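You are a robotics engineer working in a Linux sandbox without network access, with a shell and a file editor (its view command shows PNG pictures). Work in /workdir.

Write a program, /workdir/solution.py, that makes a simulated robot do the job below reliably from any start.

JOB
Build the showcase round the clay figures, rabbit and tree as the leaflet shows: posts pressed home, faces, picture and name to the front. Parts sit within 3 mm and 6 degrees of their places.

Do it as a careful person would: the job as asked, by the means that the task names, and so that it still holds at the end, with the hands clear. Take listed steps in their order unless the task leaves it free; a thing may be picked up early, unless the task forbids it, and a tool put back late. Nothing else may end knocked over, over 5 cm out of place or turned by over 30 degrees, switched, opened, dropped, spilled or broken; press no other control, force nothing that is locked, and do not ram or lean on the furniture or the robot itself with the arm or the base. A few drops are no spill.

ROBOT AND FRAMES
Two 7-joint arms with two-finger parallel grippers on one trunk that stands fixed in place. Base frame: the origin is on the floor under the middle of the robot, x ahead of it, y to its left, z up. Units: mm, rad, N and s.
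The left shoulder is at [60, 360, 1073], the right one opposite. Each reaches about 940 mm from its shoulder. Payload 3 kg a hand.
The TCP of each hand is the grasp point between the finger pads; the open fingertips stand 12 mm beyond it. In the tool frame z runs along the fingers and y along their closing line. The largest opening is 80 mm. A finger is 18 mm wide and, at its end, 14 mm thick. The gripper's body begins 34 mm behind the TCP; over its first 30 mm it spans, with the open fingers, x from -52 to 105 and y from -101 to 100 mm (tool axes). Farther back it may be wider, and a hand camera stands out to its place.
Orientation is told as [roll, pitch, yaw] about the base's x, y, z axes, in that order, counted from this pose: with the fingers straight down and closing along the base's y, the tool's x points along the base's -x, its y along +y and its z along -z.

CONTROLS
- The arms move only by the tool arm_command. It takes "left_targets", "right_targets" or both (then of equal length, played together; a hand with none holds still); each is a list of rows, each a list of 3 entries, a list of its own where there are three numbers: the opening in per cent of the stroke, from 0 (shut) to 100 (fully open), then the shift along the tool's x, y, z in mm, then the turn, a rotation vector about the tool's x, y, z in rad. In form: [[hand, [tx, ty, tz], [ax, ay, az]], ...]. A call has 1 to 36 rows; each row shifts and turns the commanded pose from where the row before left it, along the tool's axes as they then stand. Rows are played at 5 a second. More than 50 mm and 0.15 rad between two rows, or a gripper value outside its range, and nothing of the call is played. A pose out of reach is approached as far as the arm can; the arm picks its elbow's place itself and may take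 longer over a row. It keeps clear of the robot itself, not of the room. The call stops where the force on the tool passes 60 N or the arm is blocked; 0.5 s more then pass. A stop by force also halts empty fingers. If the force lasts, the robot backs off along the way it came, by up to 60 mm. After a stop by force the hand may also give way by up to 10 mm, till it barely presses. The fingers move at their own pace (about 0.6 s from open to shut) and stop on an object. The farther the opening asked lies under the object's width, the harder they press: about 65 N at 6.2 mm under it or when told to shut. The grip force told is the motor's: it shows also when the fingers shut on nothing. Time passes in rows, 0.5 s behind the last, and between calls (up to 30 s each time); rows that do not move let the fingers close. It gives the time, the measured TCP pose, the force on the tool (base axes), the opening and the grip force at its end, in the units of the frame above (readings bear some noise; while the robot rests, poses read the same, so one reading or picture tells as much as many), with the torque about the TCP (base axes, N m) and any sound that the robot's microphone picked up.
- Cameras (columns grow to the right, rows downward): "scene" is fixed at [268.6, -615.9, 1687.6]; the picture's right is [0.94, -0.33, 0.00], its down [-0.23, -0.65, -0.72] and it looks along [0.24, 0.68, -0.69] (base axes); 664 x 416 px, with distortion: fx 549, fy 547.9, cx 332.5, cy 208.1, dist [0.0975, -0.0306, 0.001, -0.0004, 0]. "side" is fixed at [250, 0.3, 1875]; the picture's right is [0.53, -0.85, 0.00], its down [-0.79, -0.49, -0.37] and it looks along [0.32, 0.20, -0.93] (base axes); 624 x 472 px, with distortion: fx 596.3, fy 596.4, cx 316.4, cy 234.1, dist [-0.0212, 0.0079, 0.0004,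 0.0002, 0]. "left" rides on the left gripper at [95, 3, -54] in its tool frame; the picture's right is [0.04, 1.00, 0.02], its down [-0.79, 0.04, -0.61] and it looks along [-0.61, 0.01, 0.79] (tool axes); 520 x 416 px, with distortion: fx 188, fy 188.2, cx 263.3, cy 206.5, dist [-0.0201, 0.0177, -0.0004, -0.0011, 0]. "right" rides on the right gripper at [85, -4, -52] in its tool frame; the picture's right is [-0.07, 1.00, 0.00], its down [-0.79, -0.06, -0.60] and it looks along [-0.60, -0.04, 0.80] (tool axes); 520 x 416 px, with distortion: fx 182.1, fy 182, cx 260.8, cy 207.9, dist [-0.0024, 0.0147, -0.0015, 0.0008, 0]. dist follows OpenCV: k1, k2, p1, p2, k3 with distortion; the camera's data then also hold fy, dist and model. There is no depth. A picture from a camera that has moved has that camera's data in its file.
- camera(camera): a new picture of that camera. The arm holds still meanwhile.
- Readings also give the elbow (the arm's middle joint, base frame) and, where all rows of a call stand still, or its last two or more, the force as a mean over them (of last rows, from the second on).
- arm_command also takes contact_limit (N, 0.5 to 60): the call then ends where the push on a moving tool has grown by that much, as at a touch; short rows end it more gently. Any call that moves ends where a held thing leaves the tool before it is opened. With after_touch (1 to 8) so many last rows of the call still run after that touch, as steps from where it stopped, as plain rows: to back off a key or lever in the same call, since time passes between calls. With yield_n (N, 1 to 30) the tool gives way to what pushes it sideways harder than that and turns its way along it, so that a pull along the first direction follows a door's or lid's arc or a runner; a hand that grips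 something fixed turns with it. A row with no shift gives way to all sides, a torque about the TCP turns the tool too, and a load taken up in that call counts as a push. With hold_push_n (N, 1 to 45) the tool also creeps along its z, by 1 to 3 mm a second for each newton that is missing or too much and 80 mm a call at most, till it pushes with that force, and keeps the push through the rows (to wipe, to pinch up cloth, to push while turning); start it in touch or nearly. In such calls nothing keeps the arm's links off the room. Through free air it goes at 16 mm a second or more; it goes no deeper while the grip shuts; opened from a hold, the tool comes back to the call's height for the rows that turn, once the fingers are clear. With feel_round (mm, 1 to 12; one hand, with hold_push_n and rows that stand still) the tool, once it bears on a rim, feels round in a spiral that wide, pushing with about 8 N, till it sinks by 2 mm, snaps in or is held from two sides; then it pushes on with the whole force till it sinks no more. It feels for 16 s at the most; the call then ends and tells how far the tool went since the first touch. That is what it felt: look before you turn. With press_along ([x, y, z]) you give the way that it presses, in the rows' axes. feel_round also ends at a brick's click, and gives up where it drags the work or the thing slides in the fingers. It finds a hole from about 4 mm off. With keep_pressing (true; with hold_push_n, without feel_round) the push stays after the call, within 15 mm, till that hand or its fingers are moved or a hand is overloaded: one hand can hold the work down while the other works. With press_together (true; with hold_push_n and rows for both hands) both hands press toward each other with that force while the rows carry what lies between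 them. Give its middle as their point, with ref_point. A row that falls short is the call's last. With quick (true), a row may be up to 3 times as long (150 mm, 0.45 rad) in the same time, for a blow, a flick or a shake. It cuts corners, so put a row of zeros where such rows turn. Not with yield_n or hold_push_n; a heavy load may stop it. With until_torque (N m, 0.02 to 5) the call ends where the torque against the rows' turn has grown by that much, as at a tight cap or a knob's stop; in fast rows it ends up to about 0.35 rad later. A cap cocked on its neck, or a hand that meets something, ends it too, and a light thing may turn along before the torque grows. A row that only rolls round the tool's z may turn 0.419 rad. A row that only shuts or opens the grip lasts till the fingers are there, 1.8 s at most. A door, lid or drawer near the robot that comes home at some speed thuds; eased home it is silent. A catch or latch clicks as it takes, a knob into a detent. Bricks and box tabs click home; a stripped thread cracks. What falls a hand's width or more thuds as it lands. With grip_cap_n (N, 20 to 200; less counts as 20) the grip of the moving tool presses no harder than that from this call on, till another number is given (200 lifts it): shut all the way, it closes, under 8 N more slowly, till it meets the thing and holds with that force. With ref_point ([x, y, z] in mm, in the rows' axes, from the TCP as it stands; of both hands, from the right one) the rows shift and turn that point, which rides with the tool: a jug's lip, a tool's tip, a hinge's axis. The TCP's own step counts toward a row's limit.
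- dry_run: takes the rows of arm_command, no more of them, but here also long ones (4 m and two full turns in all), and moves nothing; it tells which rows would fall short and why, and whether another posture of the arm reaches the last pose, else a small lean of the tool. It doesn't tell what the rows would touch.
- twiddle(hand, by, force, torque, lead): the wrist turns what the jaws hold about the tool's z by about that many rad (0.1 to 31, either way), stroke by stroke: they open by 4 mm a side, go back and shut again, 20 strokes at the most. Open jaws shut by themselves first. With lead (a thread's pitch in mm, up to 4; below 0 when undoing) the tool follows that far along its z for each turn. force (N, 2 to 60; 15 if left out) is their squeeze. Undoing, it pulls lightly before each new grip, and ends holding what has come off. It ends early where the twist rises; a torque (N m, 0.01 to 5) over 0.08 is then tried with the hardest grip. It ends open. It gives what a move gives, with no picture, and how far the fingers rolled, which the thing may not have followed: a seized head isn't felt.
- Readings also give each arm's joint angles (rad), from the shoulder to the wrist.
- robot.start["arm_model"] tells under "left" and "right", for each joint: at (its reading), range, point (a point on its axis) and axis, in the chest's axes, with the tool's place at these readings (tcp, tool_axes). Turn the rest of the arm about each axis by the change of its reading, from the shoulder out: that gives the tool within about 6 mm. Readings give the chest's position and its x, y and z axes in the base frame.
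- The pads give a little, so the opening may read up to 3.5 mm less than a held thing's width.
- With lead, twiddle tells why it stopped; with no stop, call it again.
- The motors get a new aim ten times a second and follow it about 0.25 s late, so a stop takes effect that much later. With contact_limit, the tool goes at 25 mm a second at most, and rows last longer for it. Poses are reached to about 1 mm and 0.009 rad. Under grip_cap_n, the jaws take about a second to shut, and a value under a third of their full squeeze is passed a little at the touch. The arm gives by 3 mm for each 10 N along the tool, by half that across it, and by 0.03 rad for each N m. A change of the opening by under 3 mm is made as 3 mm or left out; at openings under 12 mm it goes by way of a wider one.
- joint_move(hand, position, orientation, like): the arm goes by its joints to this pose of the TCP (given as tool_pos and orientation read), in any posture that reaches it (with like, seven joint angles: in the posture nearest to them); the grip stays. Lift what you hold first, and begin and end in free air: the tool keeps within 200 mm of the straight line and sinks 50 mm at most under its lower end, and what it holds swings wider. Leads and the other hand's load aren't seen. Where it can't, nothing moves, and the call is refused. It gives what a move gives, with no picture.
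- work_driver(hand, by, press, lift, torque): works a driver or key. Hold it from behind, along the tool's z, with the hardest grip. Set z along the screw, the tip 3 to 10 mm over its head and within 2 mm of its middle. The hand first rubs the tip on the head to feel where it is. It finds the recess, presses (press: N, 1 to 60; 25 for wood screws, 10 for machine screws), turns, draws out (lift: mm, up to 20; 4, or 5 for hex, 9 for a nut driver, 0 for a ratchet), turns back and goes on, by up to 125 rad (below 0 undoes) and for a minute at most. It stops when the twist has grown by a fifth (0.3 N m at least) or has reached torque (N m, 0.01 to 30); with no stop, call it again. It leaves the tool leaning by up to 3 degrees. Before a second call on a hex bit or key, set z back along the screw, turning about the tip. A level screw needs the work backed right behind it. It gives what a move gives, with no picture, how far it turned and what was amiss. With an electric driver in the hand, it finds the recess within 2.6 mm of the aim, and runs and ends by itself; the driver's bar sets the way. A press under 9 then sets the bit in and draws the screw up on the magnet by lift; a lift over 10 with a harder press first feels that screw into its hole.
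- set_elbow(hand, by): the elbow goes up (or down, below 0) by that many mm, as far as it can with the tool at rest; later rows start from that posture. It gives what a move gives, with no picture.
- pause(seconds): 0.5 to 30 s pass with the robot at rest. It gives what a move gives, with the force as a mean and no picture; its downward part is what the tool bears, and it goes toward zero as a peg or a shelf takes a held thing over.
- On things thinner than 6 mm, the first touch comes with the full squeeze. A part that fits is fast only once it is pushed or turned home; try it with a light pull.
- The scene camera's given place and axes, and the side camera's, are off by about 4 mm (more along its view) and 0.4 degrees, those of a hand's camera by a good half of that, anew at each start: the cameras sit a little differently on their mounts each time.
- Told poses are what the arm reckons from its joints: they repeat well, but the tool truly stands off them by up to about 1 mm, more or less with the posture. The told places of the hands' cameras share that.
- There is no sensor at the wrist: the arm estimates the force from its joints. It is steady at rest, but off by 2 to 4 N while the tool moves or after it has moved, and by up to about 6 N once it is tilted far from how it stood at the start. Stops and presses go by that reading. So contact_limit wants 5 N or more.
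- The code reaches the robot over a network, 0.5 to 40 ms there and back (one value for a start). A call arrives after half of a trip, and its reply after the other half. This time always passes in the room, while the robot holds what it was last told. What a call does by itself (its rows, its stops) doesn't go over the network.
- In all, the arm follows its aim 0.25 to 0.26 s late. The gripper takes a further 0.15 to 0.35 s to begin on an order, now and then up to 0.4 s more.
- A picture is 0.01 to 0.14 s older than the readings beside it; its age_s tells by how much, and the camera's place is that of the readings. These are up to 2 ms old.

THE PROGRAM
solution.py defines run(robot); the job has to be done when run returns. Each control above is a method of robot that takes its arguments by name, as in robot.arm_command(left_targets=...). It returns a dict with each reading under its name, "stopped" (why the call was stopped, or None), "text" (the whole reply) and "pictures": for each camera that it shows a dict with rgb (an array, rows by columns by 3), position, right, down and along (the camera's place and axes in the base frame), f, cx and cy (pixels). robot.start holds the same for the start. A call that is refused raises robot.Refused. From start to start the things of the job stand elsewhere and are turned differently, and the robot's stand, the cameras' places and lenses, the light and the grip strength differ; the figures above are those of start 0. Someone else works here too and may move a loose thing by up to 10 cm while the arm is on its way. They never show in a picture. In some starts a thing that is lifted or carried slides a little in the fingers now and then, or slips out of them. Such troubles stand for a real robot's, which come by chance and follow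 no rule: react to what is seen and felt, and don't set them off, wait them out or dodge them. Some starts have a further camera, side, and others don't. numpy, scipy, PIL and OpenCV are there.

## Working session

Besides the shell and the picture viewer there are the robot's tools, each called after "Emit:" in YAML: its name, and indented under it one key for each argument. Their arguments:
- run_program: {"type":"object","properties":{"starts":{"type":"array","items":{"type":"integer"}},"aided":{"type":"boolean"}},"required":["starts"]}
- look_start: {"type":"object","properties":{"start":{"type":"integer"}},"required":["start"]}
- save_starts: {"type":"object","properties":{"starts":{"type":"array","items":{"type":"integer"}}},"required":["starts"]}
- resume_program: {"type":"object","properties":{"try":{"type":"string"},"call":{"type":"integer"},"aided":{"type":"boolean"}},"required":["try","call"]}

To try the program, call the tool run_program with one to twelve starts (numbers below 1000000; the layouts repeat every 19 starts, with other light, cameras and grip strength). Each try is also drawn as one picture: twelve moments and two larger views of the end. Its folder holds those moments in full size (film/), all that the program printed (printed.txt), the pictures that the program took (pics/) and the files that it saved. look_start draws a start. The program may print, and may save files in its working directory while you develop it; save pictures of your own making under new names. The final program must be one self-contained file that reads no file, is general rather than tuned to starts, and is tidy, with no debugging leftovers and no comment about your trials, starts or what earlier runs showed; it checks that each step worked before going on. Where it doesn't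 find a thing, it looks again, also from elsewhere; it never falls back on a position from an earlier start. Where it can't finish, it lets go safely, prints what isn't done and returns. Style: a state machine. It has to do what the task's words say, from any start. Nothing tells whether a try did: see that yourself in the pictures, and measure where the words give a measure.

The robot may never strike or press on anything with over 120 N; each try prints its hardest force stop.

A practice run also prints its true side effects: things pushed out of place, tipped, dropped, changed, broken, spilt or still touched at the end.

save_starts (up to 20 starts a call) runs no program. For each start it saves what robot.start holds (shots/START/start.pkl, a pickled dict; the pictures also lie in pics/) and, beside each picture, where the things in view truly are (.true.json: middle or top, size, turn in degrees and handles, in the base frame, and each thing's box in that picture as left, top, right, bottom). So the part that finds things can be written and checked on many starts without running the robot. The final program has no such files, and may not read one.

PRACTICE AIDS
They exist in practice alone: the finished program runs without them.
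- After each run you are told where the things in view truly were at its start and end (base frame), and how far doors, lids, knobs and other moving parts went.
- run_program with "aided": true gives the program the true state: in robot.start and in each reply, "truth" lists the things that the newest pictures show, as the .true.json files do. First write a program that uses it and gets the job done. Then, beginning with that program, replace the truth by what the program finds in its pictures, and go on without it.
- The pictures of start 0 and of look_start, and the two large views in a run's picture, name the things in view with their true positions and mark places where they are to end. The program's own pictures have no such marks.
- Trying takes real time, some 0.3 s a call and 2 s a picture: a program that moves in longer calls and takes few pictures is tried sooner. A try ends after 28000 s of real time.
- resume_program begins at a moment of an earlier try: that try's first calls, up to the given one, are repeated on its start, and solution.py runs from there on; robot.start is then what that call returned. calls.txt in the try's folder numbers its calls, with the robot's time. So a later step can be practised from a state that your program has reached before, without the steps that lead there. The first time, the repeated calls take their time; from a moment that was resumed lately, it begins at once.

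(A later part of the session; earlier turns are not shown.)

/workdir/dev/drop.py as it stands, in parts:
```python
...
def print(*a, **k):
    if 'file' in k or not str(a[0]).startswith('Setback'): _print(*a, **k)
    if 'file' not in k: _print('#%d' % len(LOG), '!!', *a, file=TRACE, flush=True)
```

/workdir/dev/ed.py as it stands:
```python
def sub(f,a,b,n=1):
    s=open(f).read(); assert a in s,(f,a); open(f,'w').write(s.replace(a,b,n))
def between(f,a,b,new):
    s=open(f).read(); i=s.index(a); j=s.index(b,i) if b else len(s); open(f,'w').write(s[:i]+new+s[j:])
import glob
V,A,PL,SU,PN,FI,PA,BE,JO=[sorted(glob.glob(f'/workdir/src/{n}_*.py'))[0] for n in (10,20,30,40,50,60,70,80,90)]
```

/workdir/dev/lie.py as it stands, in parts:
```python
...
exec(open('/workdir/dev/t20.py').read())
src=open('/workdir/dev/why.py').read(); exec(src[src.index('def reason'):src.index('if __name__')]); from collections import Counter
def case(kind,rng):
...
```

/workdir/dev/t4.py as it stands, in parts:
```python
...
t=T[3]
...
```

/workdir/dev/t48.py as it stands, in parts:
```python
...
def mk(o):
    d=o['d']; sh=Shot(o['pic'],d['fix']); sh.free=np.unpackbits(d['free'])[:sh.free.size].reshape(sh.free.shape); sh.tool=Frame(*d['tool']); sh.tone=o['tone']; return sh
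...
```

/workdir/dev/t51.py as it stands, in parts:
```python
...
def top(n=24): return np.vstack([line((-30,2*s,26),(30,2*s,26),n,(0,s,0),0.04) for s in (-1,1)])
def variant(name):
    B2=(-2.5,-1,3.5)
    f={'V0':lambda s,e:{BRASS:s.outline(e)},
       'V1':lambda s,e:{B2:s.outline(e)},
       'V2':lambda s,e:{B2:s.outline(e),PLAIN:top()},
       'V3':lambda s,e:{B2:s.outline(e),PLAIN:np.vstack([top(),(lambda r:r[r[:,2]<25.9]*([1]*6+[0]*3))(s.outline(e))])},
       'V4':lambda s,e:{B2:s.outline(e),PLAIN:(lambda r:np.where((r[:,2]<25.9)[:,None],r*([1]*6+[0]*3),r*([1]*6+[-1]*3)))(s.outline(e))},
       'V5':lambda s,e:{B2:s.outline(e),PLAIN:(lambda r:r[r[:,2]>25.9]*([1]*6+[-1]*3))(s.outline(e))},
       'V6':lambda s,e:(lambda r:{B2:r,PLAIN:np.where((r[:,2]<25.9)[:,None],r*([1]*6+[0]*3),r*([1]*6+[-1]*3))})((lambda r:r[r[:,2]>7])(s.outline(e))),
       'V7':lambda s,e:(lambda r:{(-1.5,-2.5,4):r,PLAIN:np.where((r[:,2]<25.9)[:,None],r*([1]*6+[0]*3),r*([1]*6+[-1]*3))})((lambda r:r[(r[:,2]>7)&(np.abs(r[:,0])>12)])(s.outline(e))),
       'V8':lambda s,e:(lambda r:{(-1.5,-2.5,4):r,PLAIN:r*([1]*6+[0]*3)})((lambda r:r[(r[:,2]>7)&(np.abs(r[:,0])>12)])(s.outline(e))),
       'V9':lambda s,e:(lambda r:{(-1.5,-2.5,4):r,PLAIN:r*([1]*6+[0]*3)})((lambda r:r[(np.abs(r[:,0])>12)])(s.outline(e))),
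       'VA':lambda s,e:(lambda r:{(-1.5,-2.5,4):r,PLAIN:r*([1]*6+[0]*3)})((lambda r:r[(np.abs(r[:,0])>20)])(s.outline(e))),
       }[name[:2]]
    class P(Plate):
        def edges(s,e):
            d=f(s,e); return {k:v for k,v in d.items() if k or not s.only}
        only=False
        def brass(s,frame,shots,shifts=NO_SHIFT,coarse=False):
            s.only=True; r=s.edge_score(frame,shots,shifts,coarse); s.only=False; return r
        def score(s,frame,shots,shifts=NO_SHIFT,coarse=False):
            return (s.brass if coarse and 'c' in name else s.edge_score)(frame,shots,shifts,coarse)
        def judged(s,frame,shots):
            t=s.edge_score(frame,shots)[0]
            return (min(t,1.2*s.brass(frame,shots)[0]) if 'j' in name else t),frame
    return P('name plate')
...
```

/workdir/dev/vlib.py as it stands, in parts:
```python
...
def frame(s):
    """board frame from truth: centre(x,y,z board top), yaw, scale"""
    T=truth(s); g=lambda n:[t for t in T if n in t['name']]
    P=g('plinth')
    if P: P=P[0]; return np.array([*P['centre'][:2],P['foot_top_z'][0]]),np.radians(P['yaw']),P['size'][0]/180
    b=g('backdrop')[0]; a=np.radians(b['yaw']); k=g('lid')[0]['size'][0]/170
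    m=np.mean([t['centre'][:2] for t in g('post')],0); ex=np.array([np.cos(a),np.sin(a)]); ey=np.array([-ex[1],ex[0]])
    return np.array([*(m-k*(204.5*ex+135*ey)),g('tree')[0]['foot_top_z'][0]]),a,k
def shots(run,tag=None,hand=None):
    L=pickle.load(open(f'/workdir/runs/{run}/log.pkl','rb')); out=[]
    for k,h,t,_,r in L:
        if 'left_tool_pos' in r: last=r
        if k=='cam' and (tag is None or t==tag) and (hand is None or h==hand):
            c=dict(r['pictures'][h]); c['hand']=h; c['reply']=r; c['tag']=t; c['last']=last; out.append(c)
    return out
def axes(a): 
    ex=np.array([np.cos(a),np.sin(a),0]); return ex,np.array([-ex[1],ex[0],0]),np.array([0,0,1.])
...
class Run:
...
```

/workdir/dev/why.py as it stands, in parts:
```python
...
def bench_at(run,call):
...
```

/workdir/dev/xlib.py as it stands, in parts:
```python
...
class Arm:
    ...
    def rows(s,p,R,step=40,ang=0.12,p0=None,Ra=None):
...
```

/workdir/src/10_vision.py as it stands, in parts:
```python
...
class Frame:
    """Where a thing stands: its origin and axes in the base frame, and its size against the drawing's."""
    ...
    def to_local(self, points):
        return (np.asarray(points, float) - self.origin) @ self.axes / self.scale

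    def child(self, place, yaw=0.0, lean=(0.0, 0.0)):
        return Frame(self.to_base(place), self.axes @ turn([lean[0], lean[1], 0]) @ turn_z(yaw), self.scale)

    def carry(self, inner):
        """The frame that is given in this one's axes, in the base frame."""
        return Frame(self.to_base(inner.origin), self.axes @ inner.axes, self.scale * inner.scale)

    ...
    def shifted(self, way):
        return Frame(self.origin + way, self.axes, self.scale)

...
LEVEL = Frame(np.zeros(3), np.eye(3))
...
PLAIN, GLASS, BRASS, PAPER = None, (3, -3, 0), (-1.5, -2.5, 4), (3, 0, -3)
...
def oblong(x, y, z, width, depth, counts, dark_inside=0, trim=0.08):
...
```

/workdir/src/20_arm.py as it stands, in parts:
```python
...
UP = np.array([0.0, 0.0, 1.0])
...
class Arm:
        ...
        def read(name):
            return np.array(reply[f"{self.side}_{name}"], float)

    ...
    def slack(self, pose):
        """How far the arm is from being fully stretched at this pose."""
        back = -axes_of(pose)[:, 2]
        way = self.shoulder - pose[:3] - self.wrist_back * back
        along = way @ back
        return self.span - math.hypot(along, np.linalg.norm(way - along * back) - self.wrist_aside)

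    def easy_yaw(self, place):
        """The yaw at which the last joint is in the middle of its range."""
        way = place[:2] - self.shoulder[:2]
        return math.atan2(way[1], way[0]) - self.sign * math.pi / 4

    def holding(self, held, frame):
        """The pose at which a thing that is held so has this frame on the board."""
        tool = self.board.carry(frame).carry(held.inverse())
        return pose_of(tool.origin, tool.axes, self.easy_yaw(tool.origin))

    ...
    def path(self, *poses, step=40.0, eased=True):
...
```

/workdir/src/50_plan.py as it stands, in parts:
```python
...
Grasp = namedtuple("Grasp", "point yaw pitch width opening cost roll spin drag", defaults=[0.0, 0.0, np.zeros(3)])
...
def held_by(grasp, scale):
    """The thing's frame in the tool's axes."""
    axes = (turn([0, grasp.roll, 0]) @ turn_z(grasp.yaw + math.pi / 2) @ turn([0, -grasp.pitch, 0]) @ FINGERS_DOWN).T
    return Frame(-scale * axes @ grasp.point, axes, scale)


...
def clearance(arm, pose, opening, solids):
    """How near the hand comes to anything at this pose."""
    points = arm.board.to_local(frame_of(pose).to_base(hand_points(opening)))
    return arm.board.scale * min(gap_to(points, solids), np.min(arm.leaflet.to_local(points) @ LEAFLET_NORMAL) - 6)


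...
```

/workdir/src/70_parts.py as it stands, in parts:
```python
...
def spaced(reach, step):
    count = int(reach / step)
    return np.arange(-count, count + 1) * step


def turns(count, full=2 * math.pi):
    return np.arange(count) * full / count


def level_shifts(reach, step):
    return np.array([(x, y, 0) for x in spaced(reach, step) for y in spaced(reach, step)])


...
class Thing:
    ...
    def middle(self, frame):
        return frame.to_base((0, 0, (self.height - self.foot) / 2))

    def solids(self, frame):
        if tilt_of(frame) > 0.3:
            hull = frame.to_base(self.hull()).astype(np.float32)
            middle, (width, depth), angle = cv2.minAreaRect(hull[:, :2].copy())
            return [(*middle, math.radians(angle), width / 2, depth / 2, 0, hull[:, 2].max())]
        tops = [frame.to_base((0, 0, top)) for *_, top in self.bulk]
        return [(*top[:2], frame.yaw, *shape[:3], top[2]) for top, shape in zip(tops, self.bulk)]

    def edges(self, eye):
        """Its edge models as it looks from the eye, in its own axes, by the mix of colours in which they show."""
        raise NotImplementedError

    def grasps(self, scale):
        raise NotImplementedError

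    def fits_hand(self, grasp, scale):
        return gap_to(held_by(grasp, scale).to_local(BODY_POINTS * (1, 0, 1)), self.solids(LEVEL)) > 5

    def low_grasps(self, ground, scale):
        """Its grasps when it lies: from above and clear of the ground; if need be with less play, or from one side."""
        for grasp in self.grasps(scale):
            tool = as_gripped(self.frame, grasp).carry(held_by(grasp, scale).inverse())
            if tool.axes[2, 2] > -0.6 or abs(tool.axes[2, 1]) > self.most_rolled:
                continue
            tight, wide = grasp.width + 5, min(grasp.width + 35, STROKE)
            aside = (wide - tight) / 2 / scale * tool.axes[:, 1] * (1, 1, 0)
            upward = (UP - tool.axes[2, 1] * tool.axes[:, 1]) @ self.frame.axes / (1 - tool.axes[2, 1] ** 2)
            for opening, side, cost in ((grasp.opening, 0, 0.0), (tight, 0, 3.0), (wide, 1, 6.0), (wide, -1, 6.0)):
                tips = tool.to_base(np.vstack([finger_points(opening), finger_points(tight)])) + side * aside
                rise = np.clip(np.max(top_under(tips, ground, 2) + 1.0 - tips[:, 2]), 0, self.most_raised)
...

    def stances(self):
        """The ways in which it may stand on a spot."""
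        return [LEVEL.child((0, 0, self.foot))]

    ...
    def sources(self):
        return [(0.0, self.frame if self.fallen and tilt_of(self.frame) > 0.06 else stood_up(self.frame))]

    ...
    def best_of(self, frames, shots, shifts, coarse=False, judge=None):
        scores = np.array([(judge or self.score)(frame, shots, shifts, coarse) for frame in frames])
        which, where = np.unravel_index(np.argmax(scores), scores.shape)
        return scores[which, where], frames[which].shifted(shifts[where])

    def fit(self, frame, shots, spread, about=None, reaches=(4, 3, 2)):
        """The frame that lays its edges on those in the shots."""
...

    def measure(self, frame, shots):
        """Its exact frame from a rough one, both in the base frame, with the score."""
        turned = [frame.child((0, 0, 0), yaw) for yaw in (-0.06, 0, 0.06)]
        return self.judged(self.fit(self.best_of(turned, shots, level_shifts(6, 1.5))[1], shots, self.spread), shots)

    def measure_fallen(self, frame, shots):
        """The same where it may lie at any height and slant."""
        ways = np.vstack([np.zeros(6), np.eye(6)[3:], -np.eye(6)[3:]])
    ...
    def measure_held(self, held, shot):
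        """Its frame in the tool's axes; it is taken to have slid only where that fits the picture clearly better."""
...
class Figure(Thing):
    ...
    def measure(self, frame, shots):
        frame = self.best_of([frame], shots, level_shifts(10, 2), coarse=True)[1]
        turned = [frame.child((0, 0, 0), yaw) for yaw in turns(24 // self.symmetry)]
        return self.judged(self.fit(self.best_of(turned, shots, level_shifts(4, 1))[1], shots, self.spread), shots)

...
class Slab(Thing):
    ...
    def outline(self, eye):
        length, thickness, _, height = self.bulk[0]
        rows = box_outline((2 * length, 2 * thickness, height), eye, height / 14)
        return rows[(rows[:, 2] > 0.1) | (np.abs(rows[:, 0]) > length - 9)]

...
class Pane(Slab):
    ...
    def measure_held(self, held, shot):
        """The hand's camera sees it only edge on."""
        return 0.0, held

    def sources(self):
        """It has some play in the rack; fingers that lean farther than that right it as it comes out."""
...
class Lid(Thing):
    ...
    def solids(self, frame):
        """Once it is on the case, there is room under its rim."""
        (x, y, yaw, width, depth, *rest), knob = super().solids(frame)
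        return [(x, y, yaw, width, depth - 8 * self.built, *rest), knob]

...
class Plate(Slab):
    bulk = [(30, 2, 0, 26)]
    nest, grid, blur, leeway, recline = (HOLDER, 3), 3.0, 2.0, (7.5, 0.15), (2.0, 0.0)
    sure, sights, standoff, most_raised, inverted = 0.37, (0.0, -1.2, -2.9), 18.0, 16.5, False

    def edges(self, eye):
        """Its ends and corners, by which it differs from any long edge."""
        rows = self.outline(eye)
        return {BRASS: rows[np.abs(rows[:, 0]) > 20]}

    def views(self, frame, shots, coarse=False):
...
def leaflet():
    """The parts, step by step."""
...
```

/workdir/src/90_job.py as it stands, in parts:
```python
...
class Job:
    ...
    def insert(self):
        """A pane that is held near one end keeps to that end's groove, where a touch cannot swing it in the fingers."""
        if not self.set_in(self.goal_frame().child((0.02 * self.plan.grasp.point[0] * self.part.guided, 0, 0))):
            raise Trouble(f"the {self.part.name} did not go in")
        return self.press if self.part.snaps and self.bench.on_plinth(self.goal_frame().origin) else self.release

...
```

```bash
cd /workdir && cat > /tmp/e.py <<'EOF'
exec(open('/workdir/dev/ed.py').read())
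sub(PA,'''    def stances(self):
        return [LEVEL.child((0, 0, 0), yaw) for yaw in turns(18''','''    def measure(self, frame, shots):
        """It may stand in its holder or, a little lower, beside it."""
        heights = [frame.shifted(rise * UP) for rise in spaced(3, 3)]
        return super().measure(self.best_of(heights, shots, level_shifts(6, 1.5))[1] if shots[1:] else frame, shots)

    def stances(self):
        return [LEVEL.child((0, 0, 0), yaw) for yaw in turns(18''')
EOF
python /tmp/e.py; export OMP_NUM_THREADS=1; sed -i "s/^def variant(name):/def variant(name):\n    if name=='now': return Plate('name plate')/" dev/t51.py; python dev/t51.py now > /tmp/b.txt & python dev/t53.py standing; wait; echo; cat /tmp/b.txt
cat > /tmp/t.py <<'EOF'
import sys; sys.path.insert(0,'/workdir/dev')
from t48 import *
for cls,key in ((Plate,'name plate'),(Lid,'lid')):
  E=[];U=[]
  for l,o in D:
    p=parts[o['part']]
    if not isinstance(p,cls) or not o['truth']: continue
    T=[t for t in o['truth'] if key in t['name']]
    if not T: continue
    H=Frame(*l['held']); sh=mk(o); s,h=p.measure_held(H,sh)
    e=lambda h:(p.middle(sh.tool.carry(h))-T[0]['centre'])@sh.tool.carry(H).axes
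    E.append([s,*e(h),*e(Frame(*o['used'])),*e(H)])
  E=np.array(E); print(key,len(E),E[:,0].min(),'\n',E.mean(0),'\n',E.std(0),'\n',np.abs(E).max(0))
EOF
python /tmp/t.py
```

```text
399 0.63 0.6 -> 0.65 0.6 | 400 0.63 1.9 -> 0.68 0.2 | 402 0.63 2.7 -> 0.65 1.2 | 406 0.59 2.4 -> 0.66 0.5 | 408 0.61 1.6 -> 0.66 1.2 | 409 0.66 1.5 -> 0.68 0.6 | 412 0.53 5.1 -> 0.57 0.9 | 413 0.64 3.1 -> 0.68 0.7 | 414 0.62 1.5 -> 0.65 0.5 | 420 0.52 1.3 -> 0.61 1.2 | 422 0.46 1.8 -> 0.49 0.6 | 423 0.62 0.8 -> 0.66 0.3 | 424 0.51 5.3 -> 0.48 1.1 | 426 0.57 3.8 -> 0.62 1.1 | 434 0.64 1.7 -> 0.64 1.7 | 435 0.62 4.9 -> 0.63 1.2 | 436 0.65 1.6 -> 0.65 1.4 | 
now holder 34 s min 0.49 mean 0.63 err mean [-0.14 -0.09 -0.21  0.02] sd [0.56 0.41 0.54 0.35] max [1.6  1.14 1.86 0.71] false 0.19 0.24
now pad 25 s min 0.50 mean 0.65 err mean [ 0.11  0.06 -0.33  0.09] sd [0.44 0.57 0.51 0.34] max [1.   1.11 1.91 0.88] false 0.16 0.18
now slot 27 s min 0.42 mean 0.48 err mean [ 0.1  -0.18  2.78  0.29] sd [0.54 0.55 1.09 0.59] max [1.42 1.26 4.98 1.54] false 0.18 0.22
[(np.float64(0.42), '413', 'slot'), (np.float64(0.44), '340', 'slot'), (np.float64(0.44), '366', 'slot'), (np.float64(0.44), '406', 'slot'), (np.float64(0.45), '408', 'slot')]
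name plate 37 0.4361494209575279 
 [ 0.59 -0.24 -0.49 -0.49 -0.21 -0.4  -0.11 -0.2  -0.33  0.15] 
 [0.05 0.36 0.5  2.   0.35 0.47 0.63 0.36 0.63 0.62] 
 [ 0.65  0.92  1.67 12.06  0.9   1.27  1.36  0.96  1.74  1.58]
lid 16 0.5302697307321674 
 [ 0.57 -0.21 -0.42 -0.66 -0.2  -0.63 -0.65 -0.21 -0.15 -0.66] 
 [0.02 0.33 0.74 0.42 0.36 0.75 0.39 0.3  0.37 0.63] 
 [0.6  0.85 1.57 1.16 0.85 1.56 1.19 0.82 0.79 1.48]
```

```bash
cd /workdir && cat src/50_plan.py && cat dev/log.py
```

```text
# ---------------------------------------------------------------- room for the hand

# Solids are upright prisms with rounded corners in the board's frame:
# x, y, yaw, half width, half depth, radius of the corners and top.

TABLE = (0, 310, 0, 900, 500, 0, -12)
BOARD = (5, 32, 0, 290, 125, 0, 0)
PANE_RACK = (-195, 67, 0, 35, 80, 0, 15)
POST_RACK = (205, 135, 0, 85, 15, 0, 14)
HOLDER = (205, 75, 0, 20, 12, 0, 8)
PAD = (210, -30, 0, 50, 40, 0, 10)
GROUND = [TABLE, BOARD, PANE_RACK, POST_RACK, HOLDER, PAD]
STOCK = ([(-195, y + 2, 0, half, 1.5, 5, 101) for y, half in ((0, 42), (45, 42), (90, 67), (135, 67))]
         + [(x, 135, 0, 8, 8, 0, 120) for x in (135, 181, 227, 273)])
KEEP_OFF = [(-620, 360, 0, 300, 300, 0, 50), (650, 350, 0, 300, 300, 0, 50)]
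OPEN_SPOTS = [(x, -135, TABLE[6]) for x in (0, -140, 140)] + [(-190, -55, 0), (PAD[0], PAD[1], PAD[6])]
LEAFLET_NORMAL = np.array([0, -0.892, 0.451])

# A grasp has the TCP at a point of the thing. At yaw 0 the fingers close along its x and the camera
# is on its -y side; pitch leans the hand toward the camera's side, and roll turns all that about the thing's y.
# spin is how far the closing fingers turn the thing about its z, and drag how far they shift it on the board.
Grasp = namedtuple("Grasp", "point yaw pitch width opening cost roll spin drag", defaults=[0.0, 0.0, np.zeros(3)])
Plan = namedtuple("Plan", "arm grasp source goal")


def box_points(low, high, step):
    """Points on the faces of a box."""
    sides = [np.linspace(a, b, max(2, math.ceil((b - a) / step) + 1)) for a, b in zip(low, high)]
    points = np.array(list(itertools.product(*sides)))
    return points[np.any((points == low) | (points == high), 1)]


FINGER_POINTS = np.vstack([box_points((-9, 0, -8), (9, 14.5, 12), 5), box_points((-10, 6, -16), (10, 21, -14), 5),
                           box_points((-11, 11, -34), (11, 27, -23), 6)])
BODY_POINTS = np.vstack([box_points((-21, -101, -70), (21, 101, -35), 12),
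                         box_points((-32, -101, -110), (32, 101, -80), 30),
                         box_points((-53, -18, -83), (-30, 18, -45), 10),
                         box_points((80, -20, -60), (104, 20, -46), 10),
                         box_points((68, -20, -86), (116, 20, -60), 12),
                         box_points((-70, -70, -270), (70, 70, -112), 45)])


def finger_points(opening):
    return np.vstack([(FINGER_POINTS + (0, opening / 2, 0)) * (1, s, 1) for s in (-1, 1)])


def hand_points(*openings):
    return np.vstack([BODY_POINTS, *map(finger_points, openings)])


def tips_over(floor, pitch, scale):
    """The height of a grasp at which the fingertips stay just over a floor."""
    return floor + (12 * abs(math.cos(pitch)) + 9 * abs(math.sin(pitch)) + 2) / scale


def held_by(grasp, scale):
    """The thing's frame in the tool's axes."""
    axes = (turn([0, grasp.roll, 0]) @ turn_z(grasp.yaw + math.pi / 2) @ turn([0, -grasp.pitch, 0]) @ FINGERS_DOWN).T
    return Frame(-scale * axes @ grasp.point, axes, scale)


def as_gripped(frame, grasp):
    return frame.shifted(grasp.drag).child((0, 0, 0), grasp.spin)


def beside(points, solids):
    """For each solid and point, how far the point lies beside the solid as seen from above."""
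    x, y, yaw, width, depth, radius, _ = np.array(solids, float).T[:, :, None]
    flat = (points[:, 0] - x + 1j * (points[:, 1] - y)) * np.exp(-1j * yaw)
    dx, dy = np.abs(flat.real) - width, np.abs(flat.imag) - depth
    return np.hypot(np.maximum(dx, 0), np.maximum(dy, 0)) + np.minimum(np.maximum(dx, dy), 0) - radius


def top_under(points, solids, margin=0.0):
    return np.max(np.where(beside(points, solids) < margin, np.array(solids)[:, 6:], TABLE[6]), 0)


def in_sight(points, eye, solids):
    steps = (points + np.arange(2, 150, 4)[:, None, None] * unit(eye - points)).reshape(-1, 3)
    return np.all((top_under(steps, solids, -0.5) < steps[:, 2]).reshape(-1, len(points)), 0)


def gap_to(points, solids):
    """The least distance from the points to the solids; heights are better known and count double."""
    aside, above = beside(points, solids), 2 * (points[:, 2] - np.array(solids)[:, 6:])
    return np.min(np.hypot(np.maximum(aside, 0), np.maximum(above, 0)) + np.minimum(np.maximum(aside, above), 0))


def clearance(arm, pose, opening, solids):
    """How near the hand comes to anything at this pose."""
    points = arm.board.to_local(frame_of(pose).to_base(hand_points(opening)))
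    return arm.board.scale * min(gap_to(points, solids), np.min(arm.leaflet.to_local(points) @ LEAFLET_NORMAL) - 6)


def strain(arm, pose, rise, opening, solids):
    """What speaks against this pose; infinite where the arm cannot take it and rise from it."""
    twist, lean = abs(pose[3] - arm.easy_yaw(pose)), np.linalg.norm(pose[4:])
    slack, fold = sorted([arm.slack(pose), arm.slack(shifted(pose, rise * UP))])
    if twist > 2.5 + 0.4 * lean or slack < 10 or fold > 465 or lean > 1.25:
        return math.inf
    room = clearance(arm, pose, opening, solids)
    tightness = math.inf if room < -0.5 else 40 * (room < 1.5) + max(9 - room, 0) ** 2 / 12
    return 0.1 * twist + max(twist - 1.8, 0) + 1.5 * lean + max(35 - slack, 0) ** 2 / 150 + tightness


def ranked_plans(arms, grasps, sources, goals, solids):
    """The plans with their costs, the cheapest first. Sources and goals are frames, each with a cost."""
    def strain_at(plan, frame, rise, opening):
        pose = plan.arm.holding(held_by(plan.grasp, plan.arm.board.scale), frame)
        return strain(plan.arm, pose, rise, opening, solids)

    def add(cost, plan, checked=False):
        if cost < math.inf:
            heapq.heappush(heap, (cost, next(order), plan, checked))

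    heap, order = [], itertools.count()
    for (rank, arm), grasp, (extra, source) in itertools.product(enumerate(arms), grasps, sources):
        add(0.7 * rank + extra + grasp.cost, Plan(arm, grasp, as_gripped(source, grasp), None))
    while heap:
        cost, _, plan, checked = heapq.heappop(heap)
        if checked:
            yield cost, plan
        elif plan.goal:
            add(cost + strain_at(plan, plan.goal, 140, plan.grasp.width + RELEASE), plan, True)
        else:
            cost += strain_at(plan, plan.source, 60, plan.grasp.opening)
            for extra, goal in goals:
                add(cost + extra, plan._replace(goal=goal))


import pickle, traceback, sys, time
np.set_printoptions(precision=2, suppress=True, linewidth=200)
LOG, SHOTS, NOTES = [], [], {}
class Logged:
    def __init__(s, robot):
        s._r = robot; s.start = robot.start; s.Refused = robot.Refused
    def __getattr__(s, name):
        def call(**kw):
            r = getattr(s._r, name)(**kw); d = dict(r); d['pictures'] = {c: {k: v for k, v in p.items() if k != 'rgb'} for c, p in (r.get('pictures') or {}).items()}; LOG.append((name, kw, d)); return r
        return call
def _fr(f): return None if f is None else (f.origin.copy(), f.axes.copy(), f.scale)
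_look = Arm.look
def _logged_look(self, tag=None):
    shot = _look(self)
    names = [f.name for f in traceback.extract_stack()[:-1]]
    SHOTS.append(dict(call=len(LOG) - 1, side=self.side, tag=tag or '/'.join(names[-4:]), fix=self.fix.copy(), tool=_fr(shot.tool), opening=shot.opening,
                      free=np.packbits(shot.free), board=_fr(getattr(self, 'board', None)), plinth=_fr(getattr(self, 'plinth', None)), pose=self.pose.copy()))
    return shot
Arm.look = _logged_look
_run = run
def run(robot):
    t0 = time.process_time()
    try:
        _run(Logged(robot))
    except Exception:
        traceback.print_exc(file=sys.stdout)
    finally:
        print('cpu %.0f calls %d shots %d' % (time.process_time() - t0, len(LOG), len(SHOTS)))
        pickle.dump(dict(start=dict(robot.start), log=LOG, shots=SHOTS, notes=NOTES), open('log.pkl', 'wb'))
```

```bash
cd /workdir && cat > /tmp/e.py <<'EOF'
exec(open('/workdir/dev/ed.py').read())
between(PA,'''    def edges(self, eye):
        """Its ends and corners''','''    def stances(self):
        return [LEVEL.child((0, 0, 0), yaw) for yaw in turns(18''','''    def edges(self, eye):
        return {BRASS: self.outline(eye)}

    def views(self, frame, shots, coarse=False):
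        """Its ends tell it from any long edge. Its colour finds it, and the plain pictures sharpen the fit."""
        views = super().views(frame, shots)
        if len(shots) == 1:
            return views
        views = {shot: rows[np.abs(frame.to_local(rows[:, :3])[:, 0]) > 20] for shot, rows in views.items()}
        if abs(frame.axes[2, 1]) > 0.8:
            upper_face = frame.child((0, 2 * np.sign(frame.axes[2, 1]), 13), 0, (math.pi / 2, 0))
            return views | dict.fromkeys(shots, upper_face.edges(oblong(0, 0, 0, 60, 26, (30, 14), -1)))
        plain = [rows[frame.to_local(rows[:, :3])[:, 2] > self.entry] * (np.arange(9) < 6) for rows in views.values()]
        return views if coarse else views | dict(zip(shots, plain))

    def measure(self, frame, shots):
        """It may stand in its holder or, a little lower, beside it."""
        heights = [frame.shifted(rise * UP) for rise in spaced(3 * (len(shots) > 2), 3)]
        return super().measure(self.best_of(heights, shots, level_shifts(6, 1.5))[1], shots)

''')
EOF
python /tmp/e.py; export OMP_NUM_THREADS=1; (python dev/t51.py now; python /tmp/t.py) > /tmp/b.txt & python dev/t53.py standing; wait; echo; cat /tmp/b.txt
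```

```text
399 0.70 2.5 -> 0.73 1.5 | 400 0.68 3.6 -> 0.73 0.8 | 402 0.67 2.1 -> 0.73 1.2 | 406 0.67 2.7 -> 0.70 1.3 | 408 0.66 1.6 -> 0.70 1.5 | 409 0.72 2.2 -> 0.75 0.8 | 412 0.60 3.4 -> 0.60 1.0 | 413 0.69 2.8 -> 0.73 1.8 | 414 0.68 1.8 -> 0.72 0.5 | 420 0.59 2.5 -> 0.60 1.4 | 422 0.53 2.6 -> 0.47 2.3 | 423 0.69 1.7 -> 0.73 0.6 | 424 0.54 3.8 -> 0.49 4.6 | 426 0.47 2.6 -> 0.62 2.1 | 434 0.66 2.8 -> 0.69 2.2 | 435 0.63 8.7 -> 0.65 3.0 | 436 0.68 3.6 -> 0.64 0.3 | 
now holder 34 s min 0.47 mean 0.66 err mean [-0.25 -0.46  0.42  0.31] sd [0.68 0.66 1.12 0.51] max [1.64 2.69 3.58 1.55] false 0.15 0.26
now pad 25 s min 0.54 mean 0.71 err mean [ 0.12  0.22 -0.1   0.61] sd [0.46 0.58 0.53 0.45] max [1.04 1.27 1.61 1.5 ] false 0.09 0.19
now slot 27 s min 0.08 mean 0.41 err mean [-0.05  1.06  0.35  1.25] sd [2.92 1.6  2.3  2.6 ] max [11.1   4.62  5.51  8.15] false 0.18 0.26
[(np.float64(0.08), '409', 'slot'), (np.float64(0.25), '436', 'slot'), (np.float64(0.28), '326', 'slot'), (np.float64(0.29), '434', 'slot'), (np.float64(0.39), '402', 'slot')]
name plate 37 0.48926192309044997 
 [ 0.65 -0.22 -0.65 -0.12 -0.21 -0.4  -0.11 -0.2  -0.33  0.15] 
 [0.05 0.36 0.5  0.64 0.35 0.47 0.63 0.36 0.63 0.62] 
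 [0.72 0.95 1.69 1.43 0.9  1.27 1.36 0.96 1.74 1.58]
lid 16 0.5302697307321674 
 [ 0.57 -0.21 -0.42 -0.66 -0.2  -0.63 -0.65 -0.21 -0.15 -0.66] 
 [0.02 0.33 0.74 0.42 0.36 0.75 0.39 0.3  0.37 0.63] 
 [0.6  0.85 1.57 1.16 0.85 1.56 1.19 0.82 0.79 1.48]
```

```bash
cd /workdir && cat > /tmp/e.py <<'EOF'
exec(open('/workdir/dev/ed.py').read())
sub(PA,'np.abs(frame.to_local(rows[:, :3])[:, 0]) > 20','np.abs(rows[:, 0]) > 20')
sub(PA,'upper_face = frame.child(','upper_face = LEVEL.child(')
sub(PA,'rows[frame.to_local(rows[:, :3])[:, 2] > self.entry]','rows[rows[:, 2] > self.entry]')
EOF
python /tmp/e.py; export OMP_NUM_THREADS=1; (python dev/t51.py now; python dev/t53.py standing) > /tmp/b.txt & python dev/t53.py lying; wait; echo; cat /tmp/b.txt
```

```text
342 0.66 3.1 -> 0.69 1.1 | 020_start343 0.58 1.4 elsewhere
020_start343 0.59 1.8 elsewhere
351 0.76 1.5 -> 0.78 0.4 | 351 0.76 3.0 -> 0.78 0.9 | 353 0.63 0.6 -> 0.69 1.0 | 353 0.63 1.7 -> 0.69 1.1 | 354 0.51 2.7 -> 0.53 0.6 | 354 0.50 2.6 -> 0.53 0.7 | 362 0.64 1.0 -> 0.72 1.0 | 364 0.59 9.9 -> 0.42 2.3 | 364 0.68 1.7 -> 0.70 0.4 | 
now holder 34 s min 0.48 mean 0.63 err mean [-0.12  0.01 -0.41  0.19] sd [0.56 0.43 0.58 0.4 ] max [1.55 1.04 2.08 1.27] false 0.17 0.21
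now pad 25 s min 0.50 mean 0.65 err mean [ 0.12 -0.   -0.41  0.15] sd [0.44 0.58 0.54 0.34] max [1.01 1.2  2.06 0.89] false 0.14 0.18
now slot 27 s min 0.42 mean 0.48 err mean [ 0.15 -0.28  2.09  0.57] sd [0.61 0.63 1.55 0.75] max [1.8  1.56 5.02 2.04] false 0.17 0.20
[(np.float64(0.42), '406', 'slot'), (np.float64(0.43), '340', 'slot'), (np.float64(0.43), '366', 'slot'), (np.float64(0.43), '413', 'slot'), (np.float64(0.45), '408', 'slot')]
399 0.64 1.1 -> 0.67 0.5 | 400 0.64 0.7 -> 0.69 0.4 | 402 0.64 2.1 -> 0.66 1.3 | 406 0.60 1.0 -> 0.67 0.4 | 408 0.62 1.2 -> 0.66 1.4 | 409 0.67 1.1 -> 0.69 0.6 | 412 0.54 3.8 -> 0.58 1.0 | 413 0.64 1.3 -> 0.69 0.7 | 414 0.63 0.8 -> 0.66 0.6 | 420 0.53 1.1 -> 0.61 1.3 | 422 0.49 1.2 -> 0.48 3.2 | 423 0.63 1.2 -> 0.67 0.5 | 424 0.50 1.0 -> 0.49 1.2 | 426 0.56 1.3 -> 0.62 1.0 | 434 0.64 1.5 -> 0.64 1.6 | 435 0.60 7.6 -> 0.65 1.2 | 436 0.66 1.2 -> 0.65 1.6 | 
```

```bash
cd /workdir && cat > /tmp/e.py <<'EOF'
exec(open('/workdir/dev/ed.py').read())
sub(PA,'''        plain = [rows[rows[:, 2] > self.entry] * (np.arange(9) < 6) for rows in views.values()]
        return views if coarse else views | dict(zip(shots, plain))
''','''        dark_or_bright = [rows * (np.arange(9) < 6) for rows in views.values()]
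        return views if coarse else views | dict(zip(shots, dark_or_bright))
''')
sub(PA,'(7.5, 0.15), (2.0, 0.0)','(8.0, 0.15), (2.0, 0.0)')
EOF
python /tmp/e.py; cat dev/why.py; cat > dev/t54.py <<'EOF'
import sys; sys.path.insert(0,'/workdir/dev')
from vlib import *
for s,a,b in ((429,423,429),(430,435,441)):
    R=Run(s)
    for i in range(a,b):
        n,k,r=R.log[i]
        if n=='arm_command': print(i,len(k['left_targets']),np.array(r['left_tool_pos']),np.array(r['left_contact_force']),np.array(r['left_torque']),r['left_opening'],r['left_grip_force'],np.array(r['left_joint angles']))
EOF
python dev/t54.py; grep -h -A12 "INSPECT backdrop" runs/024_start429/trace.txt runs/024_start430/trace.txt | grep -E "plan|held|opening" | sed -e 's/  */ /g' -e 's/np.float64//' | cut -c1-160; grep -h -E "held backdrop" runs/024_start429/trace.txt runs/024_start430/trace.txt | sed -e 's/  */ /g'; grep -h "measure plinth" runs/024_start429/trace.txt | sed -e 's/  */ /g' | sed -n '15,24p'
```

```text
# bench state of a run at a call; reasons why plans fail.  why.py START CALL
exec(open('/workdir/dev/vlib.py').read())
from collections import Counter
class R_: pass
def bench_at(run,call):
    R=Run(run) if not isinstance(run,Run) else run; st=R.state(call); r=R_(); r.start=R.start
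    parts=sum(leaflet(),[]); b=Bench(r,parts)
    tr=open(f'/workdir/runs/{R.name}/trace.txt').read()
    import re
    for k,a in b.arms.items():
        d=[d for d in R.info if d['side']==k and d['board']]
        a.board=Frame(*(d or [d for d in R.info if d['board']])[-1]['board'])
        m=re.search(k+r' \[.*leaflet \((\S+) (\S+) (\S+)\) y(\S+)',tr); v=[float(x) for x in m.groups()]
        a.leaflet=LEVEL.child(v[:3],np.radians(v[3]))
    b.arm=b.arms[st['arm']]; b.stock=st['stock']; b.plinth.frame=Frame(*st['plinth'])
    for c,n in re.findall(r'#(\d+) !! SKIP (.*)',tr):
        if int(c)<=call and len(parts)>len(st['frames']): parts.remove([p for p in parts if p.name==n][0])
    for p,f,bu in zip(parts,st['frames'],st['built']): p.frame=f and Frame(*f); p.built=bu
    part=parts[st['part']] if st['part'] is not None else None
    if part and part.frame and part.lying: part.lose()
    return R,b,part
def reason(b,arm,pose,rise,opening,solids):
    twist, lean = abs(pose[3] - arm.easy_yaw(pose)), np.linalg.norm(pose[4:])
    slack = min(arm.slack(pose), arm.slack(shifted(pose, rise * UP)))
    if lean>1.25: return 'lean'
    if twist > 2.5 + 0.4 * lean: return 'twist'
    if slack<10: return 'slack'
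    room=clearance(arm,pose,opening,solids)
    if room>=1.5: return 'ok'
    H=hand_points(opening); P=arm.board.to_local(frame_of(pose).to_base(H))
    g=[gap_to(P,[s]) for s in solids]; i=int(np.argmin(g))
    if g[i]*arm.board.scale>room+1e-6: return 'leaflet %.0f'%room
    j=np.argmin([gap_to(p[None],[solids[i]]) for p in P])
    return 'room %.1f %s pt %s'%(room,np.round(np.array(solids[i],float)).astype(int),H[j].round().astype(int))
if __name__=='__main__':
    R,b,part=bench_at(int(sys.argv[1]),int(sys.argv[2])); k=b.arm.board.scale
    print(part.name,part.frame.origin,'mid',part.middle(part.frame),'axis',part.frame.axes[:,2],'up in own',part.frame.axes[2])
    ground = GROUND + b.plinth.solids(b.plinth.frame); S=b.solids(part); n=0
    for g0 in part.grasps(k):
        g=part.raised(g0,ground,k) if part.lying else g0
        for a in b.arms.values():
            P=a.holding(held_by(g,k),part.sources()[0][1]); r=reason(b,a,P,60,g.opening,S)
            if r not in('lean',) and n<int(sys.argv[3]) and np.linalg.norm(P[4:])<0.9:
                n+=1
                goals=Counter(reason(b,a,a.holding(held_by(g,k),f),140,g.width+10,S).split(' ')[0] for _,f in part.goals(b.plinth.frame)+part.stopovers()) if r=='ok' else ''
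                print(a.side[0],np.array(g.point),'y%d p%.2f'%(np.degrees(g.yaw),g.pitch),'fits' if part.fits_hand(g,k) else 'NOFIT','lean %.2f'%np.linalg.norm(P[4:]),r,dict(goals))
423 6 [868.7  93.4 835.9] [ 2.1  1.2 -0.3] [-0.14  0.04 -0.22] 20.5 0.1 [ 0.04  1.21  0.51  0.98 -0.76  0.68 -1.12]
424 2 [866.9  93.6 835.7] [-1.1  1.6  0.4] [ 0.13  0.67 -0.33] 8.1 23.4 [ 0.03  1.22  0.52  0.97 -0.75  0.7  -1.14]
425 9 [867.8  93.9 876.6] [ 2.3 -0.6 -0.6] [ 0.18  0.16 -0.01] 2.3 23.9 [ 0.01  1.14  0.53  1.02 -0.73  0.72 -1.14]
426 2 [867.9  93.9 876.6] [ 2.3 -0.7 -0.7] [ 0.2   0.15 -0.02] 2.3 23.8 [ 0.01  1.14  0.53  1.02 -0.73  0.72 -1.14]
428 19 [670.9 -54.9 977. ] [2.4 1.3 0.7] [ 0.03  0.25 -0.04] 2.3 23.5 [ 0.13  0.82  0.7   1.27 -0.52  1.23 -0.94]
435 6 [854.6  17.8 844.6] [0.  0.4 1.4] [ 0.08 -0.28  0.12] 19.5 0.0 [-0.04  1.38  0.88  0.89 -0.82  0.7  -1.24]
436 2 [853.7  17.7 845.3] [1.1 0.3 1.7] [0.11 0.25 0.33] 8.4 25.5 [-0.03  1.38  0.88  0.87 -0.81  0.72 -1.24]
437 9 [854.1  18.  884.4] [2.1 1.6 2.3] [0.08 0.16 0.09] 2.5 19.3 [-0.06  1.31  0.89  0.94 -0.8   0.72 -1.21]
438 2 [854.1  18.  884.3] [2.1 1.6 2.3] [0.08 0.16 0.1 ] 2.2 46.2 [-0.06  1.31  0.89  0.94 -0.8   0.72 -1.21]
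440 19 [ 666.2 -135.1  985.7] [1.5 0.5 2.5] [-0.07  0.01  0.14] 2.2 46.0 [ 0.07  1.03  0.98  1.15 -0.59  1.15 -0.87]
#336 plan left ((-50.0), 0, 90) yaw 90 pitch -0.75 goal (-0.4 60.2 22.0) y-0.1 t0.0 room [3.46 4.8 ] slack [32. 17.] twist [2.3 2.64]
#341 opening 5.8 of 3.0 force 20
#344 held backdrop s0.00 shift [0. 0. 0.] turn [0. 0. 0.] (-196.0 107.5 47.2) y-0.3 t15.9 | true (-195.6 94.9 45.2) y-1 t16
#344 opening 3.0 of 3.0 force 46
#345 opening 3.0 of 3.0 force 46
#346 plan right ((50.0), 0, 90) yaw 90 pitch 0.45 goal (-1.3 62.6 28.0) y-0.1 t0.0 room [8.11 4.19] slack [ 28. 127.] twist [0.18 0.37]
#351 opening 2.8 of 3.0 force 46
#354 held backdrop s0.00 shift [ 0. -0. 0.] turn [0. 0. 0.] (-196.1 89.7 45.8) y-0.2 t0.3 | true (-196.9 90.2 44.4) y-1 t0
#354 opening 2.8 of 3.0 force 45
#355 opening 2.8 of 3.0 force 46
#344 held backdrop s0.00 shift [0. 0. 0.] turn [0. 0. 0.] (-196.0 107.5 47.2) y-0.3 t15.9 | true (-195.6 94.9 45.2) y-1 t16
#346 held backdrop s0.00 shift [0. 0. 0.] turn [0. 0. 0.] (0.1 60.0 148.9) y-0.4 t0.4 | true (0.8 59.7 146.9) y-1 t1
#354 held backdrop s0.00 shift [ 0. -0. 0.] turn [0. 0. 0.] (-196.1 89.7 45.8) y-0.2 t0.3 | true (-196.9 90.2 44.4) y-1 t0
#356 held backdrop s0.00 shift [ 0. -0. 0.] turn [0. 0. 0.] (-1.8 62.7 155.8) y-0.2 t0.3 | true (-3.3 62.6 153.9) y-1 t0
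#285 measure plinth 1 s0.74 (-0.5 0.3 0.1) y-0.5 t0.0 d0.3 | true (-0.5 0.5 0.5) y0 t0
#295 measure plinth 2 s0.70 (-0.6 0.7 0.2) y-0.0 t0.0 d0.4 | true (-0.5 0.5 0.5) y0 t0
#314 measure plinth 1 s0.68 (-0.9 0.5 0.2) y-0.1 t0.0 d0.4 | true (-0.5 0.5 0.5) y0 t0
#324 measure plinth 2 s0.68 (-0.5 0.2 0.1) y-0.1 t0.0 d0.5 | true (-0.5 0.5 0.5) y0 t0
#346 measure plinth 1 s0.62 (-0.9 0.0 0.2) y-0.0 t0.0 d0.5 | true (-1.6 0.2 0.1) y0 t0
#374 measure plinth 1 s0.68 (-1.0 0.1 0.1) y-0.1 t0.0 d0.1 | true (-1.6 0.2 0.1) y0 t0
#402 measure plinth 1 s0.61 (-0.5 0.1 0.2) y-0.1 t0.0 d0.5 | true (-1.6 0.2 0.1) y0 t0
#430 measure plinth 1 s0.27 (0.7 -0.1 0.1) y1.2 t0.0 d1.2 | true (0.4 6.0 0.1) y-1 t0
#482 measure plinth 2 s0.62 (2.3 6.1 -0.0) y-0.3 t0.0 d6.2 | true (1.5 6.3 0.1) y0 t0
#508 measure plinth 2 s0.56 (2.4 6.3 0.1) y-0.3 t0.0 d0.2 | true (1.5 6.3 0.5) y0 t0
```

```bash
cd /workdir && cat > dev/t55.py <<'EOF'
__name__='x'; exec(open('/workdir/dev/why.py').read())
for run,call in ((429,420),(430,432),(429,336)):
    R,b,part=bench_at(run,call); S=b.solids(part); k=b.arm.board.scale; print(run,part.name,b.arm.leaflet.origin)
    for a in b.arms.values():
        for c,src in part.sources():
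            lean=math.asin(-src.axes[1,2])
            if lean<-0.01: continue
            best=[]
            for x in spaced(63,12.5):
              for z in (90,):
                for yaw in (-np.pi/2,np.pi/2):
                    for p in np.arange(-9,10)*0.15:
                        g=Grasp((x,0,z),yaw,p,3.,20.,0)
                        if not part.fits_hand(g,k): continue
                        P=a.holding(held_by(g,k),src); sl=min(a.slack(P),a.slack(shifted(P,40*UP))); tw=abs(P[3]-a.easy_yaw(P))
                        if sl>-5 and tw<2.5+0.4*np.linalg.norm(P[4:]):
                            r=clearance(a,P,20,S)
                            if r>1.5: best.append((round(sl),x,int(np.degrees(yaw)),round(p,2),round(r)))
            if best: print('  ',a.side,'lean %.2f'%lean,str(sorted(best)[::-1][:3]).replace('np.float64',''))
EOF
OMP_NUM_THREADS=1 python dev/t55.py
```

```text
429 wide pane [  0. 217. -12.]
   right lean 0.28 [(-3, (62.5), 90, (0.45), 3), (-3, (50.0), 90, (0.6), 3), (-4, (37.5), 90, (0.9), 2)]
   right lean 0.35 [(3, (62.5), 90, (0.45), 3), (2, (50.0), 90, (0.6), 2), (-1, (37.5), 90, (0.9), 2)]
   right lean 0.42 [(3, (37.5), 90, (0.9), 2), (3, (37.5), -90, (-0.9), 2), (-5, (25.0), 90, (0.75), 5)]
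   left lean 0.21 [(0, (-37.5), 90, (-0.15), 71), (0, (-37.5), -90, (0.15), 71), (0, (-50.0), 90, (0.0), 64)]
   left lean 0.28 [(12, (-50.0), 90, (-0.15), 77), (12, (-50.0), -90, (0.15), 77), (12, (-62.5), 90, (0.0), 67)]
   left lean 0.35 [(23, (-62.5), 90, (0.0), 65), (23, (-62.5), 90, (-0.15), 65), (23, (-62.5), -90, (0.15), 65)]
   left lean 0.42 [(32, (-37.5), 90, (-0.15), 61), (32, (-37.5), -90, (0.15), 84), (32, (-50.0), 90, (0.0), 53)]
430 wide pane [  0. 202. -12.]
   right lean 0.00 [(7, (50.0), 90, (0.75), 3), (5, (62.5), 90, (0.6), 2), (2, (37.5), 90, (0.75), 3)]
   right lean 0.07 [(20, (50.0), 90, (0.75), 2), (19, (62.5), 90, (0.6), 2), (14, (50.0), 90, (0.6), 10)]
   right lean 0.14 [(22, (50.0), 90, (0.6), 7), (20, (62.5), 90, (0.45), 6), (16, (37.5), 90, (0.6), 14)]
   right lean 0.21 [(30, (50.0), 90, (0.6), 5), (29, (62.5), 90, (0.45), 3), (24, (37.5), 90, (0.6), 4)]
   right lean 0.28 [(36, (50.0), 90, (0.6), 3), (31, (50.0), 90, (0.45), 4), (31, (37.5), 90, (0.6), 4)]
   right lean 0.35 [(37, (62.5), 90, (0.3), 5), (37, (37.5), 90, (0.6), 4), (33, (25.0), 90, (0.75), 4)]
   right lean 0.42 [(38, (50.0), 90, (0.3), 9), (38, (37.5), 90, (0.45), 10), (37, (25.0), 90, (0.75), 3)]
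   left lean 0.21 [(-3, (-62.5), 90, (-0.3), 60), (-3, (-62.5), 90, (-0.45), 57), (-3, (-62.5), -90, (0.45), 57)]
   left lean 0.28 [(8, (-62.5), 90, (-0.3), 66), (8, (-62.5), -90, (0.3), 66), (7, (-50.0), 90, (-0.3), 65)]
   left lean 0.35 [(19, (-62.5), 90, (-0.3), 66), (19, (-62.5), -90, (0.3), 66), (18, (-62.5), 90, (-0.15), 65)]
   left lean 0.42 [(28, (-62.5), 90, (-0.3), 65), (28, (-62.5), -90, (0.3), 65), (27, (-62.5), 90, (-0.15), 64)]
429 backdrop [  0. 217. -12.]
   right lean 0.00 [(10, (50.0), 90, (0.75), 4), (8, (62.5), 90, (0.6), 4), (3, (37.5), 90, (0.75), 3)]
   right lean 0.07 [(21, (50.0), 90, (0.75), 2), (20, (62.5), 90, (0.6), 2), (13, (50.0), 90, (0.6), 3)]
   right lean 0.14 [(27, (62.5), 90, (0.6), 3), (26, (50.0), 90, (0.75), 2), (20, (50.0), 90, (0.6), 3)]
   right lean 0.21 [(32, (50.0), 90, (0.75), 3), (25, (62.5), 90, (0.45), 4), (18, (50.0), 90, (0.45), 2)]
   right lean 0.28 [(22, (62.5), 90, (0.3), 2), (8, (62.5), 90, (0.15), 6)]
   right lean 0.35 [(16, (62.5), 90, (0.15), 4)]
   left lean 0.00 [(-2, (-50.0), 90, (-0.15), 10), (-2, (-50.0), -90, (0.15), 10), (-2, (-62.5), 90, (-0.15), 13)]
   left lean 0.07 [(17, (-25.0), 90, (-0.15), 3), (17, (-25.0), -90, (0.15), 3), (17, (-37.5), 90, (-0.15), 3)]
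   left lean 0.14 [(31, (-62.5), 90, (-0.15), 9), (31, (-62.5), -90, (0.15), 9), (30, (-37.5), 90, (-0.15), 2)]
   left lean 0.21 [(43, (-62.5), 90, (0.0), 6), (43, (-62.5), 90, (-0.15), 8), (43, (-62.5), -90, (0.15), 8)]
   left lean 0.28 [(55, (-62.5), 90, (0.0), 6), (55, (-62.5), 90, (-0.15), 8), (55, (-62.5), -90, (0.15), 8)]
   left lean 0.35 [(65, (-62.5), 90, (-0.15), 4), (65, (-62.5), -90, (0.15), 4), (62, (-62.5), 90, (-0.3), 10)]
   left lean 0.42 [(72, (-62.5), 90, (-0.3), 7), (72, (-62.5), -90, (0.3), 7), (66, (-62.5), 90, (-0.45), 10)]
```

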